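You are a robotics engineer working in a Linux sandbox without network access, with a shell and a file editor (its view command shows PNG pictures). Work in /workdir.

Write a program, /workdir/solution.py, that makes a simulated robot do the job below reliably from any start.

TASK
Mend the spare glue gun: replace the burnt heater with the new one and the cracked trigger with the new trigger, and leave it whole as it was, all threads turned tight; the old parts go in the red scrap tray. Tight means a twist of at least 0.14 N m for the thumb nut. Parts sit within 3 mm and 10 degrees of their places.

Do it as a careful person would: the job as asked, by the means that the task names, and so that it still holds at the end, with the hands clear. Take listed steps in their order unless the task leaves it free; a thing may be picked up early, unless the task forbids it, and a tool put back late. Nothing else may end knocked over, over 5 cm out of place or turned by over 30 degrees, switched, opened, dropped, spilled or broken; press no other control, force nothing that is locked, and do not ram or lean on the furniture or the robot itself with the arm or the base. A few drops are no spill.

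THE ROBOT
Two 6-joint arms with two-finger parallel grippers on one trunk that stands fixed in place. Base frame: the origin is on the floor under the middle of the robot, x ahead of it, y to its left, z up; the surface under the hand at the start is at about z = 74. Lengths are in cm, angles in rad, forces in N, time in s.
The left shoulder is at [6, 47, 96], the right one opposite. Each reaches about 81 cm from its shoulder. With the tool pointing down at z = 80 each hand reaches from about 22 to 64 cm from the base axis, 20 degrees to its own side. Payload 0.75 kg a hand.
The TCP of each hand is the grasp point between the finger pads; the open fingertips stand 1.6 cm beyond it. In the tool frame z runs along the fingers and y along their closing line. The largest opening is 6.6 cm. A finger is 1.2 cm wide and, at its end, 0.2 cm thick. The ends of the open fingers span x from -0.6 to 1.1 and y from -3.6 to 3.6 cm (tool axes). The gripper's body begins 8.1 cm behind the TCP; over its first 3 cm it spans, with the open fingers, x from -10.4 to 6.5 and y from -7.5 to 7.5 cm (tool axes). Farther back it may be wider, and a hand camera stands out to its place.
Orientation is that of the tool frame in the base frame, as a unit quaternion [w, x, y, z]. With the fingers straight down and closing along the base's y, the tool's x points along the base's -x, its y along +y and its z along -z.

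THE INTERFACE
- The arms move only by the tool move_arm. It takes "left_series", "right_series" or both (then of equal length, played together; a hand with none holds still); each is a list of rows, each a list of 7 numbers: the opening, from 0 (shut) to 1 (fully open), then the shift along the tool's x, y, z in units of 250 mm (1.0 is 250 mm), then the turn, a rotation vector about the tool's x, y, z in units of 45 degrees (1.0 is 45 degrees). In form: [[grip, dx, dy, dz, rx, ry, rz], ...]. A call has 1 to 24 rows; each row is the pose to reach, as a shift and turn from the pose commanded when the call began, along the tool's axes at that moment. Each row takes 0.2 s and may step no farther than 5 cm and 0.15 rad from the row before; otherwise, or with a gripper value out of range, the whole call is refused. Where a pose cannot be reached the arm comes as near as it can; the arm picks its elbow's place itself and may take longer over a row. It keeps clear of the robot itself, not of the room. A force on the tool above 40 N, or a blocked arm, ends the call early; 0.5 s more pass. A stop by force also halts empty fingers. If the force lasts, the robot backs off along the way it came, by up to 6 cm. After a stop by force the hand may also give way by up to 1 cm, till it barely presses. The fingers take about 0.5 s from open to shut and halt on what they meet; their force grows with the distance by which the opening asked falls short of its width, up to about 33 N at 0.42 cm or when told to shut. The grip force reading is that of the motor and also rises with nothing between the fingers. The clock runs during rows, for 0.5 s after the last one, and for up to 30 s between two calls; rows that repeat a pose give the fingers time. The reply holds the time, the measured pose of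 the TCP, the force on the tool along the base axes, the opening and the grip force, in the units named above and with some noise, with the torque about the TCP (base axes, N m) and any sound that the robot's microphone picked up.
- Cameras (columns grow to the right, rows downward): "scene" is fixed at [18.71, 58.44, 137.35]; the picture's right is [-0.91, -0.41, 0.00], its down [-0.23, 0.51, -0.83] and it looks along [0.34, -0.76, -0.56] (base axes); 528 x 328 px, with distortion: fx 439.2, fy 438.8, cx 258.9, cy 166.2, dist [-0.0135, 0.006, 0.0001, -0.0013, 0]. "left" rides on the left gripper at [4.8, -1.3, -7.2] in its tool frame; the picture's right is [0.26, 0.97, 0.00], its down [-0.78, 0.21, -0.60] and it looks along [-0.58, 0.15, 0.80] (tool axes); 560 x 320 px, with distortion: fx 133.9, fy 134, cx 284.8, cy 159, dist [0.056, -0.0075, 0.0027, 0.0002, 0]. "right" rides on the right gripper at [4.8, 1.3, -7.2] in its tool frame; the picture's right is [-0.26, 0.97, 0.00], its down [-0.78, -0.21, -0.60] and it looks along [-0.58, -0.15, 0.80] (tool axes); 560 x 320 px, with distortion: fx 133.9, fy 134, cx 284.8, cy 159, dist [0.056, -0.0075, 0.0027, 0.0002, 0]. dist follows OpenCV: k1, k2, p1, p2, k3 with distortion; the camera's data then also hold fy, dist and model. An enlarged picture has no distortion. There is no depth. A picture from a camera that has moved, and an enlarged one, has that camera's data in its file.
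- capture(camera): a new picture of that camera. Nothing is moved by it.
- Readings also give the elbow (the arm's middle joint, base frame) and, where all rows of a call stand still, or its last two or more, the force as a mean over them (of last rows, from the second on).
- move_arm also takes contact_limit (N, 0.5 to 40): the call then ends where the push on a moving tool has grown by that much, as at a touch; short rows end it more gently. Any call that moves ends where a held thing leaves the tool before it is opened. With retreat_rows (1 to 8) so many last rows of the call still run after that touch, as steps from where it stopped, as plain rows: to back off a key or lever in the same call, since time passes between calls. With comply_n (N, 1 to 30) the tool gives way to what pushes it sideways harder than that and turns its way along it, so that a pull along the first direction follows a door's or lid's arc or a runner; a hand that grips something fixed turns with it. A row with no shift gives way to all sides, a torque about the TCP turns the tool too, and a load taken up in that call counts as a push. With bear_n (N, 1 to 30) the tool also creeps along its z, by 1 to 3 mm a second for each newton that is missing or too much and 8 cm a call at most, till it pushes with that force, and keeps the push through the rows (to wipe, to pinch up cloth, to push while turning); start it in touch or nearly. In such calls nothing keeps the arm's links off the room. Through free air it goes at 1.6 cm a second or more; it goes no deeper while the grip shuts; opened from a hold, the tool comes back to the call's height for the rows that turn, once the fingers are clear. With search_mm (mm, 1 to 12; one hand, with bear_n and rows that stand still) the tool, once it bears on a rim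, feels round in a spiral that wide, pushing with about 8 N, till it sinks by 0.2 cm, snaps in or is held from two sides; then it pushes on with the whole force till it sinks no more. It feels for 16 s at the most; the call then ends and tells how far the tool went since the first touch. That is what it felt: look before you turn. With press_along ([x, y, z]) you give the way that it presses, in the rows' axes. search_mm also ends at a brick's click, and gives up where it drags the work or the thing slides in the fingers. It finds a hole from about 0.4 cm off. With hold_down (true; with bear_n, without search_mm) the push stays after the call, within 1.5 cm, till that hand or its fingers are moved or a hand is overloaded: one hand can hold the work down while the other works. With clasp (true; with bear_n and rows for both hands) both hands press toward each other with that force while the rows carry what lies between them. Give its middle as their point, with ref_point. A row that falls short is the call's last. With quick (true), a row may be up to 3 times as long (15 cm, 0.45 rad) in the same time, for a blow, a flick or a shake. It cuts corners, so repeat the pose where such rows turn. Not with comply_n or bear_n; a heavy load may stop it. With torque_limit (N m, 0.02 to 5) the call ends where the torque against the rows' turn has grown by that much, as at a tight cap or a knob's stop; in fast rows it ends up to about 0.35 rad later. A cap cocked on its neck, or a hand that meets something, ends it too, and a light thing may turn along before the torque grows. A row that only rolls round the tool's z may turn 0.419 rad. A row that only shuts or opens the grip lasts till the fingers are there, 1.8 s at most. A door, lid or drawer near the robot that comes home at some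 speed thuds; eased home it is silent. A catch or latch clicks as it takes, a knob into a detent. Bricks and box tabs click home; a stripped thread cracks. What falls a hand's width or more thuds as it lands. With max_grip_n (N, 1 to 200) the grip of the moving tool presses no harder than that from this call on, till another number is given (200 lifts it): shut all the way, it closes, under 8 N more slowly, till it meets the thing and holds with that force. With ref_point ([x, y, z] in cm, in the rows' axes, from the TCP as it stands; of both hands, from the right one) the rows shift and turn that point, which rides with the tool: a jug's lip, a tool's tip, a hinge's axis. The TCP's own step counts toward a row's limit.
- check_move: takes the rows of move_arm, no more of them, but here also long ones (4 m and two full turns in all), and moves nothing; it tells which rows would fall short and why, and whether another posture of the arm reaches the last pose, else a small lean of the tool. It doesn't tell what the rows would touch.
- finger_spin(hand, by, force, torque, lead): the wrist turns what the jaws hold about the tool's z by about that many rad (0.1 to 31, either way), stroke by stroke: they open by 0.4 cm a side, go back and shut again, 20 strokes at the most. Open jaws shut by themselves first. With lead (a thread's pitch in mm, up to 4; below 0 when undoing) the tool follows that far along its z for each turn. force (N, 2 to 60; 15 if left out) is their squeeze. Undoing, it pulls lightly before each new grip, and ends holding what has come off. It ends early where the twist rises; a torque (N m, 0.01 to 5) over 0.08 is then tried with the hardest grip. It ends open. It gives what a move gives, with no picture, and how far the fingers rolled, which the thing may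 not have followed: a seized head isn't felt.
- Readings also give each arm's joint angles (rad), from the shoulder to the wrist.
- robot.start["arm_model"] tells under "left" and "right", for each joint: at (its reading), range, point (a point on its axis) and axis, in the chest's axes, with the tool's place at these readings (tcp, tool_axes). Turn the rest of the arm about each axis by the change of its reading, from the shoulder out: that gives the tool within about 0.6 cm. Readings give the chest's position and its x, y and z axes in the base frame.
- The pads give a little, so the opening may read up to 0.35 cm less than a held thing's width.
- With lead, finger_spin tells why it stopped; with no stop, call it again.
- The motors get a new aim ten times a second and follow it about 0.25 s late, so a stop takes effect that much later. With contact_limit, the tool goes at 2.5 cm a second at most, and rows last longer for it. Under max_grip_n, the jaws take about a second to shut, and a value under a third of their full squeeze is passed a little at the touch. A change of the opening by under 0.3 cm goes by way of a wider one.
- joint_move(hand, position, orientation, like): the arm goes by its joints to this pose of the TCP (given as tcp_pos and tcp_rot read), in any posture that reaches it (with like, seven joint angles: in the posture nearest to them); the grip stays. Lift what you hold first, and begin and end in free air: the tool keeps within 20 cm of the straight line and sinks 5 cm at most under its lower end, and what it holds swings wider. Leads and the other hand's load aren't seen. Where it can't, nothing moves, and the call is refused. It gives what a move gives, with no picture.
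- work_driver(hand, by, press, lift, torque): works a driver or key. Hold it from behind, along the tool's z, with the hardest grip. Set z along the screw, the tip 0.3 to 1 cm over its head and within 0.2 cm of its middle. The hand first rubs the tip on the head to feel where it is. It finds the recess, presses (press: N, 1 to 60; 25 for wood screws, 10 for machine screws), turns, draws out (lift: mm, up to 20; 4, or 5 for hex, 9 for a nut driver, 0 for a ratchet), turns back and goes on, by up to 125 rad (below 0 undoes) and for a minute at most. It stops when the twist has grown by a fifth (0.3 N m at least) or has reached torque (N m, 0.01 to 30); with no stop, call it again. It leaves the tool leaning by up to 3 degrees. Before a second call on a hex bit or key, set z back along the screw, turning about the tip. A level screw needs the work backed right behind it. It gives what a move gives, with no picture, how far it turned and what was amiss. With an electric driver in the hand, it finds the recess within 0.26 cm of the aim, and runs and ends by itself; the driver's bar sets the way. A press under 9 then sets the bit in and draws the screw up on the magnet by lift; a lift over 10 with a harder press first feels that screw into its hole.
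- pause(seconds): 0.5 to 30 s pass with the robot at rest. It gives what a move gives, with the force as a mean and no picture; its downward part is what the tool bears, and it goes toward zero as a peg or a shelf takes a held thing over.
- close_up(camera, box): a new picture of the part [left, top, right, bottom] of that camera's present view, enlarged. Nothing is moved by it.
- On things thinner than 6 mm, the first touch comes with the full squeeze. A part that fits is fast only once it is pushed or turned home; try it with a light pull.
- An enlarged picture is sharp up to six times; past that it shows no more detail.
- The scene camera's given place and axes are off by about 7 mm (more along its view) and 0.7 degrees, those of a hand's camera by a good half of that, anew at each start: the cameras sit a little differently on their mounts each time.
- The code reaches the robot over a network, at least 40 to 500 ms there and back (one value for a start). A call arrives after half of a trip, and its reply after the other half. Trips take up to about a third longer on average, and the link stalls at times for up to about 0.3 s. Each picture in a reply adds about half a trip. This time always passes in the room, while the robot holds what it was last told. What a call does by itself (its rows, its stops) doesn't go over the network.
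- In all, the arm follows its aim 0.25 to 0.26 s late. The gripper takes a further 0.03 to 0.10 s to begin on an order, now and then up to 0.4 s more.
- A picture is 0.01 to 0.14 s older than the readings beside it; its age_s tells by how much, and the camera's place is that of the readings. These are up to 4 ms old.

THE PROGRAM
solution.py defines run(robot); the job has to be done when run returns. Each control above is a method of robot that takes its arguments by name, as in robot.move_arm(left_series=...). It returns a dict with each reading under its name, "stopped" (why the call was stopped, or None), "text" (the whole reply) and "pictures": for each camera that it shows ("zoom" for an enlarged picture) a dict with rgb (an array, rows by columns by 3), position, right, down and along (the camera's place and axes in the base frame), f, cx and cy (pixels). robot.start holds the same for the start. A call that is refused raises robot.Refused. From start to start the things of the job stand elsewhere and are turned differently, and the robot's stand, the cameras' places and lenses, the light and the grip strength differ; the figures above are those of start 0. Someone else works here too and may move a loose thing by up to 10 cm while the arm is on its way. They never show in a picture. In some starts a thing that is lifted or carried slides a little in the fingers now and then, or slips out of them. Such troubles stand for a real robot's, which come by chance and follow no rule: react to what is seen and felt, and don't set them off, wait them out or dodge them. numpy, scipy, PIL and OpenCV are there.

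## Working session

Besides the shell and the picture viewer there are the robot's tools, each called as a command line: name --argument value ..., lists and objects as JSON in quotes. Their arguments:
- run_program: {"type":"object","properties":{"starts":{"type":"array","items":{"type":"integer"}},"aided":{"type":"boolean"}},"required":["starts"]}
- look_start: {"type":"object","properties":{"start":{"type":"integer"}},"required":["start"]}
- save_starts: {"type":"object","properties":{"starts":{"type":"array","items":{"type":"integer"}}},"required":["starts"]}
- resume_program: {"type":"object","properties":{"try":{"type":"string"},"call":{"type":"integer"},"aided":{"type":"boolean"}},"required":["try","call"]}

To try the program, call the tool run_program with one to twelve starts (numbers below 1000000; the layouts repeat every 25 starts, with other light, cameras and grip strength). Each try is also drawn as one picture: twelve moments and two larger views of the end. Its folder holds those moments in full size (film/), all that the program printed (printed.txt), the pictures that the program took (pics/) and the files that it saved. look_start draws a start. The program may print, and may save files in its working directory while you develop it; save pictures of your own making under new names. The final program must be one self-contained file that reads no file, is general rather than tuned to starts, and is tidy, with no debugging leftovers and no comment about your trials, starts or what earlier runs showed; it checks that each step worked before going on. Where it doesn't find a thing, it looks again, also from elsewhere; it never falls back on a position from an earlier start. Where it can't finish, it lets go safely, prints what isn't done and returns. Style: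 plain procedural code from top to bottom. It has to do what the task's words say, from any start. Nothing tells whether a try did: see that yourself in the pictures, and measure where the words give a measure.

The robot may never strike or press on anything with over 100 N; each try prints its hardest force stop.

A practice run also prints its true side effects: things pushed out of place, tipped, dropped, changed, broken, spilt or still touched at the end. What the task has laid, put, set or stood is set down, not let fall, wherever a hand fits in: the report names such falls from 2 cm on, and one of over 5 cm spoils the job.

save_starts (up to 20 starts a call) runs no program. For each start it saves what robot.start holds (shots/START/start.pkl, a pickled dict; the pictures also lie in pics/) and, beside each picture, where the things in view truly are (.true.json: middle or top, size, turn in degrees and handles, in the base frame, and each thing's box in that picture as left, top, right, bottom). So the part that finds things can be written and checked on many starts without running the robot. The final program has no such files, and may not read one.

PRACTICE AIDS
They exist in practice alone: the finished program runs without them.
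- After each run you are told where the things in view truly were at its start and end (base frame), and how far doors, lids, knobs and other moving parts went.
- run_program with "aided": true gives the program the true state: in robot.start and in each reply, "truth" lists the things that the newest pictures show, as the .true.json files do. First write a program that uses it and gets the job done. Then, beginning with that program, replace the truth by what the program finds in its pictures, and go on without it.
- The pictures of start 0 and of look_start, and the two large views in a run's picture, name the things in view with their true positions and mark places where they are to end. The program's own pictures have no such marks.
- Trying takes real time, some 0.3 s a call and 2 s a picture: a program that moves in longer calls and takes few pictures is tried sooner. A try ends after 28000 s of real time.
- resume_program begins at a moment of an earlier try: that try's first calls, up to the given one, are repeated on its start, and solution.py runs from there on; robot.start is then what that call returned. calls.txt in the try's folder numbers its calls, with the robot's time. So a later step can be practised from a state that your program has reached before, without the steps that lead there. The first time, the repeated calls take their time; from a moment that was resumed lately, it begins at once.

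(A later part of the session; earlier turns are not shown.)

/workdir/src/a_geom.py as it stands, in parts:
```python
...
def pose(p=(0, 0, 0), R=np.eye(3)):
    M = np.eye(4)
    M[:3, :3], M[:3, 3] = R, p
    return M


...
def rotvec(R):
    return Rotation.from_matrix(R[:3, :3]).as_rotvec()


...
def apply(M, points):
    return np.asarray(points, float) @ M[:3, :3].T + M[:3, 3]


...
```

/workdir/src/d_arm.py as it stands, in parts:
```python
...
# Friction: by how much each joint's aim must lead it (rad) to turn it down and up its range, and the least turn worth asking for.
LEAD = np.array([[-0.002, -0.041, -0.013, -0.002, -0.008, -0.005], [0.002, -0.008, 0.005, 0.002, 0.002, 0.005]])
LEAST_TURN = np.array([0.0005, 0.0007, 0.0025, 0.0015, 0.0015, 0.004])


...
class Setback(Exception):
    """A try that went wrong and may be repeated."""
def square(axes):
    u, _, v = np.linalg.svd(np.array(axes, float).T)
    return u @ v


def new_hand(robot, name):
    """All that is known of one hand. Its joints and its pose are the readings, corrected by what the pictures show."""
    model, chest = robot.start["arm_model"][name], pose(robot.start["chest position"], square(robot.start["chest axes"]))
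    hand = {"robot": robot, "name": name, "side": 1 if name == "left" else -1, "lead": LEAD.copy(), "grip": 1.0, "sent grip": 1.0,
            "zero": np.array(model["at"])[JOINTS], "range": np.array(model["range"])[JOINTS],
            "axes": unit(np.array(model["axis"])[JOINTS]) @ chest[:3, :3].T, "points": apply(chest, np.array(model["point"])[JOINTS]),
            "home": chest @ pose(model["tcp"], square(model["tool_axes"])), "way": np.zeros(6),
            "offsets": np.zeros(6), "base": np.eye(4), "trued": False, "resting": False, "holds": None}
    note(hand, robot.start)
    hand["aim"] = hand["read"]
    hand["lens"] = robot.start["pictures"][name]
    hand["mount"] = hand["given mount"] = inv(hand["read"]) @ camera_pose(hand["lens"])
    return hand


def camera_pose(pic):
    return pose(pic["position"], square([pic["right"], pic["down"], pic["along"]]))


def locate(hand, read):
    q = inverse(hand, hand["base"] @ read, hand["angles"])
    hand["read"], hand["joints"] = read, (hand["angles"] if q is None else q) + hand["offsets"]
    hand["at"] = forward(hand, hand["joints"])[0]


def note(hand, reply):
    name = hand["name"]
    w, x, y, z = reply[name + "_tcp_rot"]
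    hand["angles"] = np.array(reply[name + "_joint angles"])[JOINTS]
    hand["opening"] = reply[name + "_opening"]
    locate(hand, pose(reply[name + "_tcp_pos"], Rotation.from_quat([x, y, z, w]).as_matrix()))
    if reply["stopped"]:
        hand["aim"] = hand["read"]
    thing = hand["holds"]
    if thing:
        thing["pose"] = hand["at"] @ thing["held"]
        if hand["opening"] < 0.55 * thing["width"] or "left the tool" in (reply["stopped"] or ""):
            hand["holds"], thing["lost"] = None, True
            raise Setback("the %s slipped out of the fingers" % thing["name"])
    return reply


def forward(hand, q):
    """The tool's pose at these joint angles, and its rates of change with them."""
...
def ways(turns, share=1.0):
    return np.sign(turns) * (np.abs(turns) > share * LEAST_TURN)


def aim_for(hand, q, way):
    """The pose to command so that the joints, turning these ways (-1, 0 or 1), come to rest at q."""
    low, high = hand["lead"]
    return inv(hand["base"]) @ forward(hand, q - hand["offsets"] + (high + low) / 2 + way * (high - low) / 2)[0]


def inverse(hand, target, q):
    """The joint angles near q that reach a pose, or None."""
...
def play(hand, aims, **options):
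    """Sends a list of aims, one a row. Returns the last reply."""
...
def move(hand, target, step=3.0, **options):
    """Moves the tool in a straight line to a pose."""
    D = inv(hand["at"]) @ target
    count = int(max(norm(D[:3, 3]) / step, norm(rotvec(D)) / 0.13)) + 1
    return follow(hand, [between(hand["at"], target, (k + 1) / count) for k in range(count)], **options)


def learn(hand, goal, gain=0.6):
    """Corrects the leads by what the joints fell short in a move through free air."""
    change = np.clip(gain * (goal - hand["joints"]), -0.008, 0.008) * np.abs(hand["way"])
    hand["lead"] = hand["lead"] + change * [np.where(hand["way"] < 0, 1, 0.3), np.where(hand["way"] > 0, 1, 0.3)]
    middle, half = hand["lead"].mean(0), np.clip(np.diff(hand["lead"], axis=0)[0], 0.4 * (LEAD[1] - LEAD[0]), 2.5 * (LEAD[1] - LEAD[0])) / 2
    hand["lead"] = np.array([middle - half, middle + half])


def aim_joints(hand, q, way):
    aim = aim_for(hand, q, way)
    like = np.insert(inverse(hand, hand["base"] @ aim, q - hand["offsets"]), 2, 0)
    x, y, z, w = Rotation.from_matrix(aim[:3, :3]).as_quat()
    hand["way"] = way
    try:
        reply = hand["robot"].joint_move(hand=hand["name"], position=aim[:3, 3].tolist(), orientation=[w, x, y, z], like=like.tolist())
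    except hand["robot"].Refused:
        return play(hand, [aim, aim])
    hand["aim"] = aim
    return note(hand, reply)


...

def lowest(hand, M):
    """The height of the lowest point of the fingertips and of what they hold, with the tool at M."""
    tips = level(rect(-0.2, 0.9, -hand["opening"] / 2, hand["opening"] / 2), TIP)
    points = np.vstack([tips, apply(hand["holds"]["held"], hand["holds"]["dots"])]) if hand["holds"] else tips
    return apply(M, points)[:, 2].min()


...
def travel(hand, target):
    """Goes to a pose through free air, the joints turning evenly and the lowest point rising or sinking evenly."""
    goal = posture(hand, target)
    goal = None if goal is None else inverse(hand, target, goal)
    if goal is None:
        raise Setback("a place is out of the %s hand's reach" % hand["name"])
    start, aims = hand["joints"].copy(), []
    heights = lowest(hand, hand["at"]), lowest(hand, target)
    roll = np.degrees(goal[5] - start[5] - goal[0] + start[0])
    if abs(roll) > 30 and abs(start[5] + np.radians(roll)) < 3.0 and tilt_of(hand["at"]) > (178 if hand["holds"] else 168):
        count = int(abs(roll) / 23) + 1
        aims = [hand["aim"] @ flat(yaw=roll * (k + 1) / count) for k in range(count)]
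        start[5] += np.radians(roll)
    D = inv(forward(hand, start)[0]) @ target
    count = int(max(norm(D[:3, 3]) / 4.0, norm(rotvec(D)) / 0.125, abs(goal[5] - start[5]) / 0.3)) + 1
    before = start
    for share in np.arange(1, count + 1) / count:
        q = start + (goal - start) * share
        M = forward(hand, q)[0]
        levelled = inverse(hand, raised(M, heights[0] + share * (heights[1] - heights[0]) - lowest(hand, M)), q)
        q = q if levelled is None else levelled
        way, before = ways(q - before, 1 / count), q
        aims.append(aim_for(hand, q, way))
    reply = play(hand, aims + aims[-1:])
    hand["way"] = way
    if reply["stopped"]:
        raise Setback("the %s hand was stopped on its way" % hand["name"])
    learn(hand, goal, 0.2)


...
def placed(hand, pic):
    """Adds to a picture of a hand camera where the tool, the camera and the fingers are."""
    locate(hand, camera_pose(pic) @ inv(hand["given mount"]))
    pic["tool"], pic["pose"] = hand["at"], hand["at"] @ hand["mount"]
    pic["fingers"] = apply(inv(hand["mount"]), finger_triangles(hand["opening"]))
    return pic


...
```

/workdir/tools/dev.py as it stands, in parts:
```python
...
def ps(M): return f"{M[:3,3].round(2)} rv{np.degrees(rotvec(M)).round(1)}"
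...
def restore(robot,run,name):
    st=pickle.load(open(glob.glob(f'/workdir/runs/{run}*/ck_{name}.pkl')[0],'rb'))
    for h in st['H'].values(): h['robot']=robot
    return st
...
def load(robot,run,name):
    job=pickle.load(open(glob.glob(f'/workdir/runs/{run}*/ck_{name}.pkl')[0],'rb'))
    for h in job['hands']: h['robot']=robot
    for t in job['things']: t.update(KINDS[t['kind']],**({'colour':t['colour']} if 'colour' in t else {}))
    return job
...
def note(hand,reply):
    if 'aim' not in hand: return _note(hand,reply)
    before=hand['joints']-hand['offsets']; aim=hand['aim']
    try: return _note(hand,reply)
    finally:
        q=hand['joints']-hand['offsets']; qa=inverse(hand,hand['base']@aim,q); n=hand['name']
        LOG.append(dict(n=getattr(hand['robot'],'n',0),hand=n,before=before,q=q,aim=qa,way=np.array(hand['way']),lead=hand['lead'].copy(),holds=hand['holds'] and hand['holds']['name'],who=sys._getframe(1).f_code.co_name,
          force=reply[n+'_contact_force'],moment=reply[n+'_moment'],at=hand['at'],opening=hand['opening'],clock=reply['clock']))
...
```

```bash
cd /workdir && cat > /tmp/an.py <<'E'
exec(open('/workdir/tools/dev.py').read())
np.set_printoptions(linewidth=220,precision=2,suppress=True)
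job=pickle.load(open('runs/020_start0/ck_found.pkl','rb')); R=job['hands'][1]
L=[l for l in pickle.load(open('runs/020_start0/log.pkl','rb')) if l['hand']=='right' and l['aim'] is not None]
T=[];D=[]
for l in L:
    M,J=forward(R,l['q']); J=J.copy(); J[:3]/=100
    T.append(J.T@np.r_[l['force'],l['moment']]); D.append(l['aim']-l['q'])
T=np.array(T);D=np.array(D)*1000
res=np.zeros_like(D)
for j in range(6):
    A=np.c_[T[:,j],np.ones(len(T))]; c=np.linalg.lstsq(A,D[:,j],rcond=None)[0]; res[:,j]=D[:,j]-A@c
    print(j,c,'res',res[:,j].std(),'D',D[:,j].std(),'tau',np.percentile(T[:,j],[10,50,90]))
for l,t,d,r in list(zip(L,T,D,res))[:75]:
    M,J=forward(R,l['q'])
    print(l['n'],l['who'][:3],'q3',l['q'][2].round(2),'mv',((l['q']-l['before'])*1000).round().astype(int),'tau',t,'res',r.round().astype(int),'cart mm',(J@r/100)[:3].round(1),(J@r)[3:].round(0))
E
python3 /tmp/an.py
```

```text
0 [-1.23  0.  ] res 2.3960682124639914 D 2.43277195331945 tau [-0.43 -0.01  0.45]
1 [ -4.86 -25.13] res 14.771373067866039 D 21.06523658654635 tau [-6.19  0.17  1.49]
2 [-2.18 -6.04] res 9.023314531928104 D 9.749093633735283 tau [-2.8  -0.42  1.33]
3 [-7.   -0.61] res 3.41219478832827 D 3.518703834268542 tau [-0.14 -0.    0.16]
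4 [-2.21 -1.15] res 7.013416708169124 D 7.2830561700261525 tau [-1.57 -0.24  0.94]
5 [-26.72   0.53] res 3.7079265611474024 D 3.7699639523063095 tau [-0.03 -0.    0.03]
155 pla q3 0.72 mv [ -146   562 -1389     7  1158    -7] tau [-0.37  0.92  1.83 -0.16  1.49  0.03] res [ -5  16  38   3 -14  -6] cart mm [ -0.8  -5.  -21.1] [-29.  27.   1.]
157 pla q3 1.75 mv [-299 -615 1020    9 -313   -3] tau [ 0.44  0.02 -1.24  0.22 -0.76  0.  ] res [ 2  7  2 -6  6  2] cart mm [-1.5 -1.5 -3.7] [-13.  10.   1.]
159 pla q3 1.41 mv [  45  293 -342   -4   67  529] tau [0.29 0.42 1.36 0.14 0.78 0.01] res [ 5 32  1 -3  5  2] cart mm [ -3.3  -0.4 -15.6] [-24.  29.   3.]
161 pla q3 1.37 mv [   16    18   -35    -3    19 -1038] tau [0.29 0.85 1.6  0.14 0.78 0.04] res [ 2 39  1 -2  2 -4] cart mm [ -2.6  -1.1 -19.3] [-26.  33.   7.]
163 pla q3 1.28 mv [-401  192 -100   11  -83 1031] tau [ 0.09  0.42  1.31 -0.02  0.92 -0.02] res [  3  31   5 -11  -8   3] cart mm [ -3.3  -1.5 -17.1] [-16.  24.   4.]
165 pla q3 1.47 mv [   65  -105   188     0   -94 -1041] tau [-0.07  0.32 -1.05  0.   -0.83 -0.01] res [  1   2   7 -15  -1   7] cart mm [-1.8 -2.9 -3.2] [-15.   5.   1.]
167 pla q3 0.86 mv [ 150  159 -610   -9  456  533] tau [-0.06  0.93  1.97 -0.03  1.45  0.02] res [-1 37 -4 -9  7  1] cart mm [ -0.3  -2.9 -19.4] [-25.  32.  -2.]
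169 pla q3 0.8 mv [ 277   58  -56   -1 -372   -7] tau [ 0.12 -0.95 -0.42  0.07  0.09  0.05] res [  6  11  27  -9 -19   7] cart mm [ -3.    0.4 -15.7] [-17.  10.  -1.]
171 pla q3 1.37 mv [ 298 -362  559  -11  174   12] tau [ 0.4  -0.   -1.37  0.23 -1.09  0.01] res [-1  7 11  3 -6 -1] cart mm [-1.3 -1.5 -6.8] [-9.  9. -0.]
173 pla q3 1.13 mv [  -3  331 -242    8  -86  522] tau [0.31 0.18 1.27 0.09 1.06 0.03] res [ 1 32  8  2 -5  3] cart mm [ -3.7  -3.7 -19.6] [-29.  20.  -2.]
175 pla q3 1.12 mv [   14    11   -17     0    14 -1041] tau [0.27 0.57 1.7  0.1  1.18 0.02] res [ 2 34  8 -1 -1 -3] cart mm [ -4.2  -4.7 -20.9] [-36.  21.   5.]
177 pla q3 1.61 mv [ -11 -260  483   -4 -226 1038] tau [-0.03  0.07 -1.21 -0.04 -0.83 -0.01] res [  0  -7  25   3 -10   1] cart mm [-3.8 -4.8 -3.5] [-6.  7. -2.]
179 pla q3 1.53 mv [  -90    49   -81     8    37 -1049] tau [ 0.13  0.67  1.62  0.03  0.88 -0.  ] res [ 9 37 -2  0  9  4] cart mm [ -6.8  -1.9 -16.8] [-35.  26.   6.]
181 pla q3 1.63 mv [  98  -63  100  -12  -42 1064] tau [-0.1   0.41 -1.06  0.01 -0.82  0.  ] res [-2 10  6  5 -5 -5] cart mm [-1.3 -2.1 -6.2] [-8. 10.  0.]
183 pla q3 1.62 mv [   -3    11   -13     4     9 -1048] tau [ 0.34 -0.09  1.02  0.1   0.71 -0.01] res [-1 30  7  6 -2 -6] cart mm [ -3.7  -4.7 -15.7] [-28.  23.   2.]
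185 pla q3 1.16 mv [-152  293 -460  -93   65 1234] tau [-0.33  0.38  1.36 -0.04  0.93 -0.  ] res [ 1 32 -1 -2  6 -6] cart mm [ -3.5  -4.  -17.5] [-30.  22.   8.]
186 aim q3 1.17 mv [  1  26   4  -1 -19  -3] tau [-0.34 -0.65 -0.39 -0.15 -0.02 -0.02] res [ 2 15  2 -1 -3  0] cart mm [-2.2 -1.4 -9. ] [-11.   9.   2.]
188 aim q3 1.17 mv [ 0  1  7  1 -8 19] tau [-0.47 -0.61 -0.91 -0.14 -0.44  0.02] res [  1   6  11  -6 -13   6] cart mm [-0.8 -1.8 -6.2] [-6. -1. -1.]
189 aim q3 1.18 mv [  0   0   6  -8 -20   4] tau [ 0.3  -0.23 -0.7   0.05 -0.44  0.  ] res [ 2  8 -1  1  2  4] cart mm [-1.6 -0.3 -3.9] [-6.  6. -3.]
190 aim q3 1.19 mv [ 1  0  7  3 -6  2] tau [-0.02 -0.88 -0.77 -0.09 -0.23 -0.04] res [ 1 16 -2 -1  4 -3] cart mm [-2.  -2.1 -8.7] [-15.  11.   3.]
191 aim q3 1.19 mv [ 0 24 -1  0 -3  1] tau [-0.24 -0.73 -0.04 -0.08  0.31  0.  ] res [ 0 15 -1  3 -3  1] cart mm [-1.5 -0.7 -7.7] [-6.  8. -1.]
192 aim q3 1.19 mv [-1  0  8  2 -4 -1] tau [ 0.48 -1.11 -1.43  0.07 -0.67  0.01] res [ 2  4 -5  0  3  1] cart mm [-0.8  1.1 -1.1] [-2.  1.  1.]
193 pla q3 1.19 mv [ 5  1 -3 -2  6  0] tau [-0.05 -0.68 -0.79 -0.04 -0.25 -0.  ] res [-4  5  0  1 -3  1] cart mm [ 1.3 -1.4 -2.7] [-1.  2. -5.]
194 aim q3 1.19 mv [ 1 -1  1 -2  1  4] tau [-0.23  0.51 -0.09 -0.05 -0.36  0.  ] res [ 0  2  5  2  0 -4] cart mm [-1.6 -1.4 -2.8] [-5.  6.  2.]
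195 aim q3 1.19 mv [-1  0 -1  2  2 -2] tau [ 0.32  1.44 -0.79  0.18 -1.26 -0.02] res [ 1 -2  4  2  3 -3] cart mm [-1.8 -0.4 -0.2] [-3.  5.  3.]
196 aim q3 1.19 mv [0 0 0 0 0 0] tau [-0.28  1.71 -1.22 -0.05 -1.67  0.08] res [ 1 -9 -6  1 12 -5] cart mm [0.3 1.1 6.1] [ 2. -1.  4.]
197 aim q3 1.19 mv [ 1 -7  0  0  4 -2] tau [-0.39  2.45 -1.38 -0.11 -2.13  0.  ] res [ 0 -7 -8  4 17 -7] cart mm [-0.1  0.5  5.5] [-1.  3.  4.]
198 aim q3 1.19 mv [-1 -6 -4  1 10 -2] tau [-0.22  1.99 -1.65 -0.02 -2.22  0.03] res [  0 -11  -7   4  17  -5] cart mm [-0.1  0.9  7.5] [2. 2. 2.]
199 aim q3 1.19 mv [  0 -11   0   0   8   1] tau [-0.76  2.4  -1.37 -0.14 -2.17  0.08] res [ 0 -6 -9  4 20 -6] cart mm [-0.6  0.4  5.3] [-3.  5.  4.]
200 aim q3 1.18 mv [  3  -7  -5   3  27 -13] tau [ 0.09  1.59 -0.16 -0.01 -0.77 -0.02] res [ -2 -10  -5   2   7   3] cart mm [1.7 1.  6.9] [ 8. -4. -6.]
201 aim q3 1.18 mv [ 0 -6 -4 -1 20  4] tau [ 0.3   1.8   1.    0.12  0.05 -0.02] res [ -3 -10  -1   2  -2   6] cart mm [2.3 1.  5.8] [12. -7. -9.]
202 aim q3 1.17 mv [ -1 -10  -5   4  26   0] tau [-0.5   2.    0.58 -0.13 -0.34 -0.  ] res [  1 -10  -4  -3   0  -1] cart mm [1.9 2.  6.6] [  9. -11.   3.]
203 pla q3 0.72 mv [ 261  247 -457   34  169 -291] tau [ 0.14  2.09  2.74  0.09  1.92 -0.03] res [ 2  9  8 -1  4  2] cart mm [-2.7 -3.4 -8.3] [-19.   9.  -0.]
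205 aim q3 0.95 mv [  29  -67  221 -121 -263   97] tau [ 0.56 -3.73 -2.69  0.18 -0.79 -0.  ] res [  5 -16   7  -6 -10   5] cart mm [-0.9  3.5  7.9] [ 16. -11.   3.]
206 aim q3 0.95 mv [ 2 -2  5 -6 -7  4] tau [ 0.15 -2.81 -1.08  0.13  0.2  -0.01] res [ 1  3 -2  3  1 -3] cart mm [-1.2  0.3 -1.2] [-2.  3.  3.]
207 aim q3 0.95 mv [  1   4  -5  -4 -10  -3] tau [ 0.21 -9.47 -3.03  0.18  1.25  0.03] res [ 4  1 -1  0 -2  4] cart mm [-1.7  1.6  0. ] [ 3. -0.  0.]
208 pla q3 0.95 mv [-1 19  2 -2 -8  4] tau [-0.15 -6.04 -2.7  -0.05  0.06 -0.03] res [ 4 -2 -2  1  3 -2] cart mm [-2.3  1.6  1.8] [ 1. -0.  6.]
209 aim q3 0.95 mv [ 0 -1  0  0  4  1] tau [-0.4   1.01  1.02 -0.05  0.47 -0.  ] res [ 0 -1  2  0 -4 -2] cart mm [-0.1  0.7  0.5] [ 3. -1.  3.]
210 aim q3 0.94 mv [  0 -39  -4   8  41 -14] tau [ 0.24  0.93  0.05  0.06 -0.39 -0.02] res [  2 -10  -6  -1   4  -1] cart mm [0.3 2.6 7.7] [10. -6.  2.]
212 pla q3 0.95 mv [ 0  2 -6  0  4 -1] tau [ 0.35  0.51 -0.08  0.09 -0.35 -0.03] res [  2 -10  -7  -1   4   1] cart mm [0.4 3.2 8.5] [12. -6. -0.]
213 aim q3 0.93 mv [  0 -35 -12   4  50  -6] tau [ 0.22  1.33  0.61  0.12 -0.05 -0.  ] res [ 1 -9 -8  2  7 -6] cart mm [-0.   2.3  7.8] [ 9. -3.  6.]
214 pla q3 0.92 mv [ -45 -123  -16  178  -49   15] tau [ 0.33  0.95  0.4   0.08 -0.04 -0.  ] res [  2  -3 -21   6   5   1] cart mm [-0.3  4.5  9.4] [20. -2.  0.]
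216 pla q3 0.89 mv [   48    13   -28     0    20 -1046] tau [-0.13  0.65  1.58 -0.04  1.15  0.04] res [ 0 15  1  3  3 -5] cart mm [ -1.3  -1.3 -10.2] [-18.   9.   5.]
218 pla q3 0.64 mv [  -33   258  -266   -56   258 -2193] tau [ 0.17 -0.54  0.08  0.07  0.41 -0.01] res [ 1 11  0 -6  3 -2] cart mm [-0.2 -2.2 -6.7] [-15.   1.   4.]
219 aim q3 0.66 mv [  1   4  26  -6 -24   3] tau [-0.39 -1.39 -0.91 -0.15 -0.22 -0.04] res [ 3 11  2 -1 -1 -1] cart mm [-2.1 -1.1 -7.4] [-11.   4.   4.]
221 aim q3 0.67 mv [  4   6  15  -3 -23   6] tau [-0.31 -1.01 -0.55 -0.07 -0.03  0.  ] res [ 1  9 10  3 -9  3] cart mm [-1.9 -1.7 -8.9] [-9.  8. -2.]
222 aim q3 0.68 mv [ -2  13  16   6 -35  -4] tau [ 0.11 -0.74 -0.51 -0.02 -0.12  0.03] res [-1 13  6 -1 -4  4] cart mm [-0.6 -3.  -9.7] [-14.   6.  -5.]
223 aim q3 0.69 mv [-1 -1  4 -3 -3  2] tau [-0.39  0.39  0.22 -0.08  0.04  0.03] res [ 1  4 -3  3  2 -2] cart mm [-1.2  0.2 -1.5] [-2.  4.  3.]
224 pla q3 0.7 mv [ 1  1 12  1 -9  0] tau [-0.05 -0.02  0.02 -0.06 -0.06 -0.02] res [  1   0 -15   2  11  -3] cart mm [-0.1  1.9  4.2] [ 3. -1.  4.]
225 aim q3 0.7 mv [ 0 -1 -4 -1  7  1] tau [-0.05  1.39  1.23  0.03  0.59  0.01] res [ 1 -3  1  2 -3 -4] cart mm [-0.3  1.   1.3] [ 4. -1.  4.]
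226 aim q3 0.67 mv [ -1 -34 -25   4  65 -10] tau [ 0.8   1.72  0.79  0.25 -0.08 -0.01] res [  2 -12  -3   1   0   0] cart mm [-0.3  2.8  8. ] [14. -6.  2.]
227 aim q3 0.67 mv [ 1 -7  0 -1  0  0] tau [-0.7   1.3  -0.43 -0.18 -1.24  0.01] res [ -1  -8 -11   1   7   1] cart mm [1.5 1.9 8.1] [11. -4. -2.]
228 pla q3 0.78 mv [  3 -50 110  -2 -48  23] tau [-0.43  0.17 -1.53 -0.15 -1.64 -0.  ] res [  1 -23  17   0 -19   5] cart mm [0.4 2.9 9.1] [ 23. -10.  -3.]
230 aim q3 0.8 mv [  2  18  30  -1 -91   2] tau [  0.3  -10.49  -5.21   0.09  -0.21   0.04] res [-4 -4  2  1 -2  1] cart mm [ 2.4 -0.3  2.1] [ 5. -1. -5.]
231 aim q3 0.8 mv [ -1  24  -3   1 -17   1] tau [ 0.47 -7.68 -4.27  0.25 -0.65  0.04] res [-5  4 -2  0  5  1] cart mm [ 2.1 -2.4 -2.1] [-7.  4. -6.]
232 pla q3 0.8 mv [-5 -1  2 -1  0  2] tau [-0.16 -8.42 -3.4   0.15  0.48 -0.05] res [-1  1 -2  1  8 -3] cart mm [-0.1 -1.3 -0.4] [-6.  3.  2.]
233 aim q3 0.8 mv [ 0  0 -1  0  1  0] tau [ 0.11 -0.46 -0.92  0.06 -0.76 -0.02] res [ -1 -13  -7   1   3   1] cart mm [1.8 3.1 9.9] [16. -6. -2.]
234 aim q3 0.8 mv [  0 -20  -6   0  32   0] tau [-0.11  1.02  0.44 -0.05 -0.09 -0.  ] res [ -1 -12  -7   0   3   0] cart mm [1.9 2.6 9.4] [14. -7. -1.]
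236 pla q3 0.79 mv [ 2 -5  7  0 -4  3] tau [ 0.06  1.19  0.1  -0.06 -0.52 -0.01] res [  0 -12  -4  -3  -1   2] cart mm [1.9 2.6 8.4] [ 14. -10.  -1.]
237 aim q3 0.77 mv [  1 -30 -22  -3  52   0] tau [ 0.02  0.8   0.2  -0.   -0.24  0.02] res [ -2 -13  -6   4   4  -1] cart mm [1.5 2.2 9.8] [15. -3. -2.]
238 pla q3 0.89 mv [  -8 -184  120   59 -166 3228] tau [ 0.21 -0.04 -1.51  0.03 -1.35 -0.03] res [ -2 -23  20   2 -18  -6] cart mm [ 0.7 -0.1  8.6] [19. -9.  3.]
240 pla q3 0.91 mv [   52   -14    11    -7    -5 -1046] tau [-0.2   1.3   0.51 -0.03 -0.12  0.03] res [  1  -1 -14   2   4  -4] cart mm [0.1 2.6 5.8] [11. -4.  5.]
242 pla q3 0.63 mv [  -68   278  -292    61   311 -2223] tau [-0.48  1.11  1.45 -0.18  1.08  0.05] res [-3 21  1  0  3 -9] cart mm [  0.   -4.1 -13.2] [-22.  10.   5.]
243 aim q3 0.61 mv [  0  -9 -16   0  25  -9] tau [ 0.09  0.94  0.42 -0.03 -0.08 -0.02] res [  0 -17   1  -1  -3  -1] cart mm [1.4 2.1 9.9] [ 16. -10.   1.]
245 aim q3 0.7 mv [  2 -32  97  -9 -87  -6] tau [-0.6  -0.65 -2.02 -0.09 -1.89  0.01] res [  1 -20   2  -1  -7  -2] cart mm [ 1.5  3.6 12. ] [ 23. -13.   2.]
246 aim q3 0.7 mv [ 1  0  1 -3 -4  1] tau [-0.24 -0.34 -0.26 -0.09 -0.05  0.02] res [ -2  20 -16   5  10   0] cart mm [-0.2 -0.8 -7.3] [-10.  10.  -2.]
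247 aim q3 0.72 mv [ -1  29  19   1 -42  -4] tau [-0.04 -1.56 -0.84  0.02 -0.05  0.01] res [-3 12 -1  7  0 -2] cart mm [-0.3 -1.6 -6.9] [-6. 11. -2.]
248 aim q3 0.71 mv [  0   3 -11   0  13  -1] tau [ 0.04  0.7   1.27 -0.01  1.02  0.01] res [ -1   2  12   1 -10   2] cart mm [-0.5 -1.4 -4.7] [-3.  3. -4.]
249 pla q3 0.71 mv [ -1  -1   8   0 -12   1] tau [-0.43 -2.62 -2.4  -0.07 -1.16 -0.03] res [  0 -13  -3   1  -2   0] cart mm [1.7 3.1 9.3] [17. -8. -1.]
250 aim q3 0.72 mv [ 0 -3  2  2  0  0] tau [-0.12  1.47  0.82 -0.11  0.08  0.04] res [ -1  -3 -10  -1   6   2] cart mm [1.5 1.4 5. ] [ 6. -4. -2.]
251 aim q3 0.69 mv [  0 -34 -27  -1  61   4] tau [-0.29  1.65  0.67 -0.07 -0.17  0.  ] res [ -1  -6 -15  -1   9   1] cart mm [1.8 2.1 8.2] [11. -6. -1.]
252 pla q3 0.78 mv [  35  -24   86 -108  -67   67] tau [ 0.33 -0.02 -1.75  0.13 -1.81  0.05] res [  0 -19  -2  -6  -5   7] cart mm [ 2.6  3.5 12.1] [ 22. -15.  -5.]
254 aim q3 0.8 mv [  2  23  24 -11 -83  11] tau [  0.81 -10.71  -4.98   0.27   0.15  -0.03] res [-5 -7  5  0 -5  5] cart mm [ 3.2 -0.6  3. ] [  7.  -2. -10.]
255 aim q3 0.8 mv [ -4  24   8   0 -23  -5] tau [-0.5  -8.81 -4.95 -0.44 -0.95 -0.01] res [-5 -4  4 -3  3  8] cart mm [ 2.6 -2.5  0.7] [ -4.  -1. -11.]
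256 pla q3 0.82 mv [-8  2 14  0 -8  7] tau [-0.21 -7.92 -4.28  0.06 -0.55 -0.02] res [ 3 -1 -8  0 11  0] cart mm [-1.7  1.2  3. ] [-2.  1.  3.]
```

```bash
cd /workdir && cat > /tmp/an2.py <<'E'
exec(open('/workdir/tools/dev.py').read())
np.set_printoptions(linewidth=220,precision=3,suppress=True)
job=pickle.load(open('runs/020_start0/ck_found.pkl','rb')); R=job['hands'][1]
L=[l for l in pickle.load(open('runs/020_start0/log.pkl','rb')) if l['hand']=='right' and l['aim'] is not None]
for a,b in zip(L,L[1:]):
    if b['n']-a['n']==2:
        A=forward(R,a['q'])[0]; B=forward(R,b['before'])[0]
        print(a['n'],a['who'][:3],'tool',ps(inv(A)@B),'base',(B-A)[:3,3].round(2))
P=pickle.load(open('runs/020_start0/pics.pkl','rb')); print({k:v for k,v in P[0].items() if k not in('rgb','fingers')})
s=pickle.load(open('shots/0/start.pkl','rb')); print({k:v for k,v in s['pictures']['right'].items() if k!='rgb'}, s['right_tcp_pos'],s['right_tcp_rot'])
for k in range(8):
    s=pickle.load(open(f'shots/{k}/start.pkl','rb')); w,x,y,z=s['right_tcp_rot']; T=pose(s['right_tcp_pos'],Rotation.from_quat([x,y,z,w]).as_matrix()); print(ps(inv(T)@camera_pose(s['pictures']['right'])))
E
python3 /tmp/an2.py
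```

```text
155 pla tool [ 0.04 -0.02  0.06] rv[-0.1 -0.  -0. ] base [-0.   -0.04 -0.06]
157 pla tool [0.05 0.01 0.03] rv[ 0.1  0.  -0.1] base [-0.05 -0.02 -0.03]
159 pla tool [-0.01  0.02 -0.01] rv[-0.  -0.1 -0.1] base [0.01 0.02 0.01]
161 pla tool [ 0.07 -0.07  0.01] rv[-0.  -0.1 -0.1] base [ 0.03 -0.09 -0.01]
163 pla tool [0.01 0.02 0.03] rv[-0.1 -0.   0. ] base [-0.    0.03 -0.03]
165 pla tool [ 0.04 -0.04  0.04] rv[ 0. -0. -0.] base [ 0.   -0.06 -0.04]
167 pla tool [-0.   -0.05  0.02] rv[-0.1 -0.  -0.1] base [ 0.02 -0.05 -0.02]
169 pla tool [-0.03 -0.06  0.04] rv[ 0.1 -0.2 -0. ] base [ 0.07 -0.02 -0.03]
171 pla tool [ 0.06 -0.04  0.01] rv[-0.  -0.1 -0.1] base [-0.   -0.07 -0.02]
173 pla tool [ 0.01 -0.03  0.03] rv[ 0.  -0.1 -0. ] base [ 0.01 -0.03 -0.03]
175 pla tool [ 0.08 -0.06  0.03] rv[ 0.1 -0.1 -0.1] base [ 0.05 -0.08 -0.03]
177 pla tool [ 0.02 -0.04  0.  ] rv[ 0.1 -0.1  0. ] base [-0.   -0.05 -0.  ]
179 pla tool [ 0.07 -0.08 -0.  ] rv[-0.  0. -0.] base [ 0.07 -0.08  0.  ]
181 pla tool [ 0.   -0.04  0.02] rv[-0.  0. -0.] base [ 0.02 -0.03 -0.02]
183 pla tool [ 0.06 -0.04  0.05] rv[ 0.1 -0.1 -0.1] base [ 0.03 -0.07 -0.05]
186 aim tool [-0.01 -0.02  0.01] rv[ 0. -0. -0.] base [ 0.01 -0.02 -0.01]
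203 pla tool [-0.   -0.13  0.04] rv[ 0. -0.  0.] base [ 0.09 -0.09 -0.04]
210 aim tool [ 0.09 -0.04  0.02] rv[ 0.   0.  -0.1] base [-0.04 -0.08 -0.04]
214 pla tool [ 0.02 -0.05  0.02] rv[-0.1 -0.  -0. ] base [ 0.02 -0.04 -0.04]
216 pla tool [ 0.1  -0.03  0.04] rv[-0. -0. -0.] base [ 0.05 -0.08 -0.07]
219 aim tool [0.06 0.08 0.07] rv[ 0.1 -0.1 -0. ] base [ 0.1  -0.01 -0.06]
228 pla tool [0.09 0.07 0.01] rv[ 0.1 -0.1 -0. ] base [0.11 0.01 0.  ]
234 aim tool [0.1  0.06 0.03] rv[ 0.1 -0.1 -0. ] base [ 0.11  0.02 -0.01]
238 pla tool [ 0.05 -0.05  0.03] rv[-0.  -0.1 -0. ] base [-0.01 -0.05 -0.05]
240 pla tool [ 0.1  -0.04  0.02] rv[-0. -0. -0.] base [ 0.06 -0.08 -0.04]
243 aim tool [0.06 0.06 0.02] rv[ 0.  -0.1 -0. ] base [ 0.09 -0.01 -0.03]
252 pla tool [0.09 0.1  0.01] rv[ 0. -0. -0.] base [ 0.14 -0.02 -0.01]
258 aim tool [0.08 0.11 0.  ] rv[-0.  -0.2 -0. ] base [ 0.13 -0.04  0.  ]
262 pla tool [ 0.02 -0.03  0.01] rv[-0.1 -0.  -0. ] base [ 0.   -0.03 -0.02]
264 pla tool [ 0.08 -0.03  0.01] rv[ 0. -0.  0.] base [ 0.04 -0.07 -0.03]
267 aim tool [ 0.09  0.07 -0.02] rv[ 0.1 -0.1 -0.1] base [0.11 0.   0.02]
276 pla tool [0.09 0.08 0.05] rv[ 0.  -0.1 -0.1] base [ 0.12 -0.   -0.04]
282 aim tool [ 0.09  0.06 -0.01] rv[ 0.1 -0.1 -0.1] base [0.11 0.01 0.02]
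286 pla tool [ 0.02 -0.03  0.02] rv[ 0.  -0.1  0. ] base [ 0.   -0.03 -0.03]
288 pla tool [ 0.09 -0.06  0.03] rv[-0.1 -0.1 -0.1] base [ 0.07 -0.07 -0.04]
291 aim tool [0.11 0.08 0.01] rv[ 0.  -0.2 -0.1] base [ 0.14  0.01 -0.01]
302 pla tool [0.08 0.09 0.03] rv[ 0.1 -0.  -0. ] base [ 0.12 -0.02 -0.02]
308 aim tool [ 0.12  0.05 -0.01] rv[ 0.  -0.  -0.1] base [0.13 0.03 0.02]
{'position': array([ 38.36,  -5.63, 100.74]), 'right': array([-0.569,  0.821,  0.056]), 'down': array([0.621, 0.384, 0.683]), 'along': array([ 0.539,  0.423, -0.728]), 'f': 321.0, 'cx': 317.5, 'cy': 363.3, 'age_s': 0.04, 'tool': array([[-0.635, -0.768,  0.079, 43.267],
       [-0.762,  0.64 ,  0.094, -2.296],
       [-0.122, -0.   , -0.992, 93.786],
       [ 0.   ,  0.   ,  0.   ,  1.   ]]), 'pose': array([[ -0.577,   0.603,   0.551,  38.451],
       [  0.816,   0.399,   0.418,  -5.837],
       [  0.032,   0.691,  -0.722, 101.032],
       [  0.   ,   0.   ,   0.   ,   1.   ]]), 'hand': 'right', 'opening': 6.58}
{'position': array([ 26.24, -15.7 , 114.39]), 'right': array([ 0.253,  0.968, -0.014]), 'down': array([ 0.782, -0.196,  0.592]), 'along': array([ 0.57 , -0.16 , -0.806]), 'f': 133.9, 'cx': 284.8, 'cy': 159.0, 'fy': 134.0, 'dist': array([ 0.056, -0.007,  0.003,  0.   ,  0.   ]), 'model': 'radial', 'age_s': 0.036} [30.95, -17.03, 107.12] [-0.004, -0.002, 1.0, -0.006]
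[ 4.76  1.26 -7.25] rv[-25.6 -33.3 100.8]
[ 4.77  1.21 -7.2 ] rv[-25.7 -33.5 100.8]
[ 4.86  1.36 -7.24] rv[-25.7 -33.4 100.9]
[ 4.77  1.27 -7.23] rv[-25.7 -33.5 100.8]
[ 4.79  1.25 -7.23] rv[-25.7 -33.4 100.9]
[ 4.79  1.26 -7.23] rv[-25.7 -33.4 100.8]
[ 4.88  1.3  -7.25] rv[-25.8 -33.3 100.7]
[ 4.77  1.28 -7.24] rv[-25.7 -33.4 100.9]
```

```bash
cd /workdir && python3 - <<'E'
import re
p='src/d_arm.py'; s=open(p).read()
s=s.replace('''LEAD = np.array([[-0.002, -0.041, -0.013, -0.002, -0.008, -0.005], [0.002, -0.008, 0.005, 0.002, 0.002, 0.005]])''',
'''LEAD = np.array([[-0.0027, -0.042, -0.012, -0.003, -0.0055, -0.004], [0.0027, -0.0075, 0.001, 0.003, 0.002, 0.004]])''')
s=s.replace('''"side": 1 if name == "left" else -1, "lead": LEAD.copy(), "grip"''','''"side": 1 if name == "left" else -1, "drift": np.zeros(6), "grip"''')
s=s.replace('''    hand["mount"] = hand["given mount"] = inv(hand["read"]) @ camera_pose(hand["lens"])
    return hand


def camera_pose(pic):
    return pose(pic["position"], square([pic["right"], pic["down"], pic["along"]]))
''','''    hand["mount"] = inv(hand["read"]) @ pose(hand["lens"]["position"], square([hand["lens"][axis] for axis in ("right", "down", "along")]))
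    return hand
''')
s=s.replace('''    hand["opening"] = reply[name + "_opening"]
''','''    hand["opening"], hand["push"] = reply[name + "_opening"], reply[name + "_contact_force"][2]
''')
s=s.replace('''    low, high = hand["lead"]
    return inv(hand["base"]) @ forward(hand, q - hand["offsets"] + (high + low) / 2 + way * (high - low) / 2)[0]''',
'''    return inv(hand["base"]) @ forward(hand, q - hand["offsets"] + lead(hand, way))[0]''')
s=s.replace('''def aim_for(hand, q, way):''','''def lead(hand, way):
    return hand["drift"] + LEAD.mean(0) + way * (LEAD[1] - LEAD[0]) / 2


def aim_for(hand, q, way):''')
a=s.index('def learn('); b=s.index('def aim_joints(')
s=s[:a]+'''def learn(hand, before, aimed):
    """Corrects the leads by those that the joints show after a move through free air."""
    shown, way = aimed - hand["joints"], ways(hand["joints"] - before, 1.5)
    expected = np.where(way != 0, lead(hand, way), np.clip(shown, lead(hand, -1), lead(hand, 1)))
    hand["drift"] = np.clip(hand["drift"] + 0.5 * np.clip(shown - expected, -0.016, 0.016), -0.03, 0.03)


'''+s[b:]
a=s.index('def aim_joints('); b=s.index('def lowest(')
s=s[:a]+'''def aim_joints(hand, q, way, free):
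    before, aimed, aim = hand["joints"], q + lead(hand, way), aim_for(hand, q, way)
    x, y, z, w = Rotation.from_matrix(aim[:3, :3]).as_quat()
    like = np.insert(aimed - hand["offsets"], 2, 0)
    hand["way"] = way
    try:
        reply = hand["robot"].joint_move(hand=hand["name"], position=aim[:3, 3].tolist(), orientation=[w, x, y, z], like=like.tolist())
    except hand["robot"].Refused:
        return play(hand, [aim, aim])
    hand["aim"] = aim
    note(hand, reply)
    if free and not reply["stopped"] and hand["push"] < TOUCH:
        learn(hand, before, aimed)
    return reply


def glide(hand, target, free=True, straight=False):
    """A short, exact move. A straight one first takes up the shoulder's friction; a free one teaches the leads."""
    goal = inverse(hand, target, hand["joints"])
    if goal is None:
        raise Setback("a place is out of the %s hand's reach" % hand["name"])
    way = ways(goal - hand["joints"])
    if straight and way[1] and way[1] != hand["way"][1]:
        aim_joints(hand, hand["joints"], 0.7 * way * (np.arange(6) == 1), False)
    return aim_joints(hand, goal, way, free)


def miss_of(hand, target):
    """How far the fingertips are beside, and above, where they would be with the tool at a pose."""
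    miss = apply(hand["at"], (0, 0, TIP)) - apply(target, (0, 0, TIP))
    return norm(miss[:2]), miss[2]


def settle(hand, target, beside, above, tries):
    """Glides until the readings show a pose within these limits. Returns whether they do."""
    for attempt in range(tries + 1):
        miss = miss_of(hand, target)
        if miss[0] < beside and abs(miss[1]) < above and norm(rotvec(inv(hand["at"]) @ target)) < 0.012 + 0.1 * beside:
            return True
        if attempt == tries or (attempt and hand["push"] > 2 * TOUCH):
            return False
        glide(hand, target)


'''+s[b:]
s=s.replace('''        raise Setback("the %s hand was stopped on its way" % hand["name"])
    learn(hand, goal, 0.2)
''','''        raise Setback("the %s hand was stopped on its way" % hand["name"])
''')
s=s.replace('''    start, aims = hand["joints"].copy(), []
''','''    start, aims, hand["drift"] = hand["joints"].copy(), [], 0.5 * hand["drift"]
''')
s=s.replace('''    locate(hand, camera_pose(pic) @ inv(hand["given mount"]))
''','')
s=s.replace('''LEAST_TURN = np.array([0.0005, 0.0007, 0.0025, 0.0015, 0.0015, 0.004])
''','''LEAST_TURN = np.array([0.0005, 0.001, 0.0025, 0.0015, 0.0015, 0.004])
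# The upward force that a hand reads when it has come down on something.
TOUCH = 4.5
''')
open(p,'w').write(s)
p='tools/dev.py'; s=open(p).read()
s=s.replace("lead=hand['lead'].copy()","drift=hand['drift'].copy()")
s=s.replace("    for h in job['hands']: h['robot']=robot\n    for t in","    for h in job['hands']: h['robot']=robot; h.setdefault('drift',np.zeros(6)); h.setdefault('push',0)\n    for t in")
s=s.replace("    for h in st['H'].values(): h['robot']=robot","    for h in st['H'].values(): h.update(robot=robot,drift=np.zeros(6),push=0,way=np.zeros(6),resting=False,holds=None)")
open(p,'w').write(s)
E
grep -n "given mount\|camera_pose\|reach_pose\|\"lead\"" src/*.py tools/*.py | grep -v old_job
```

```text
src/f_carry.py:193:    reach_pose(hand, at_height(hand, tool, top + 0.3), 0.1, 2)
src/f_carry.py:227:            reach_pose(hand, raised(tool(), height), 0.1, 2)
src/f_carry.py:242:    reach_pose(hand, raised(goal, entry + 0.2), 0.04 if snug else 0.2, 4 if snug else 1)
```

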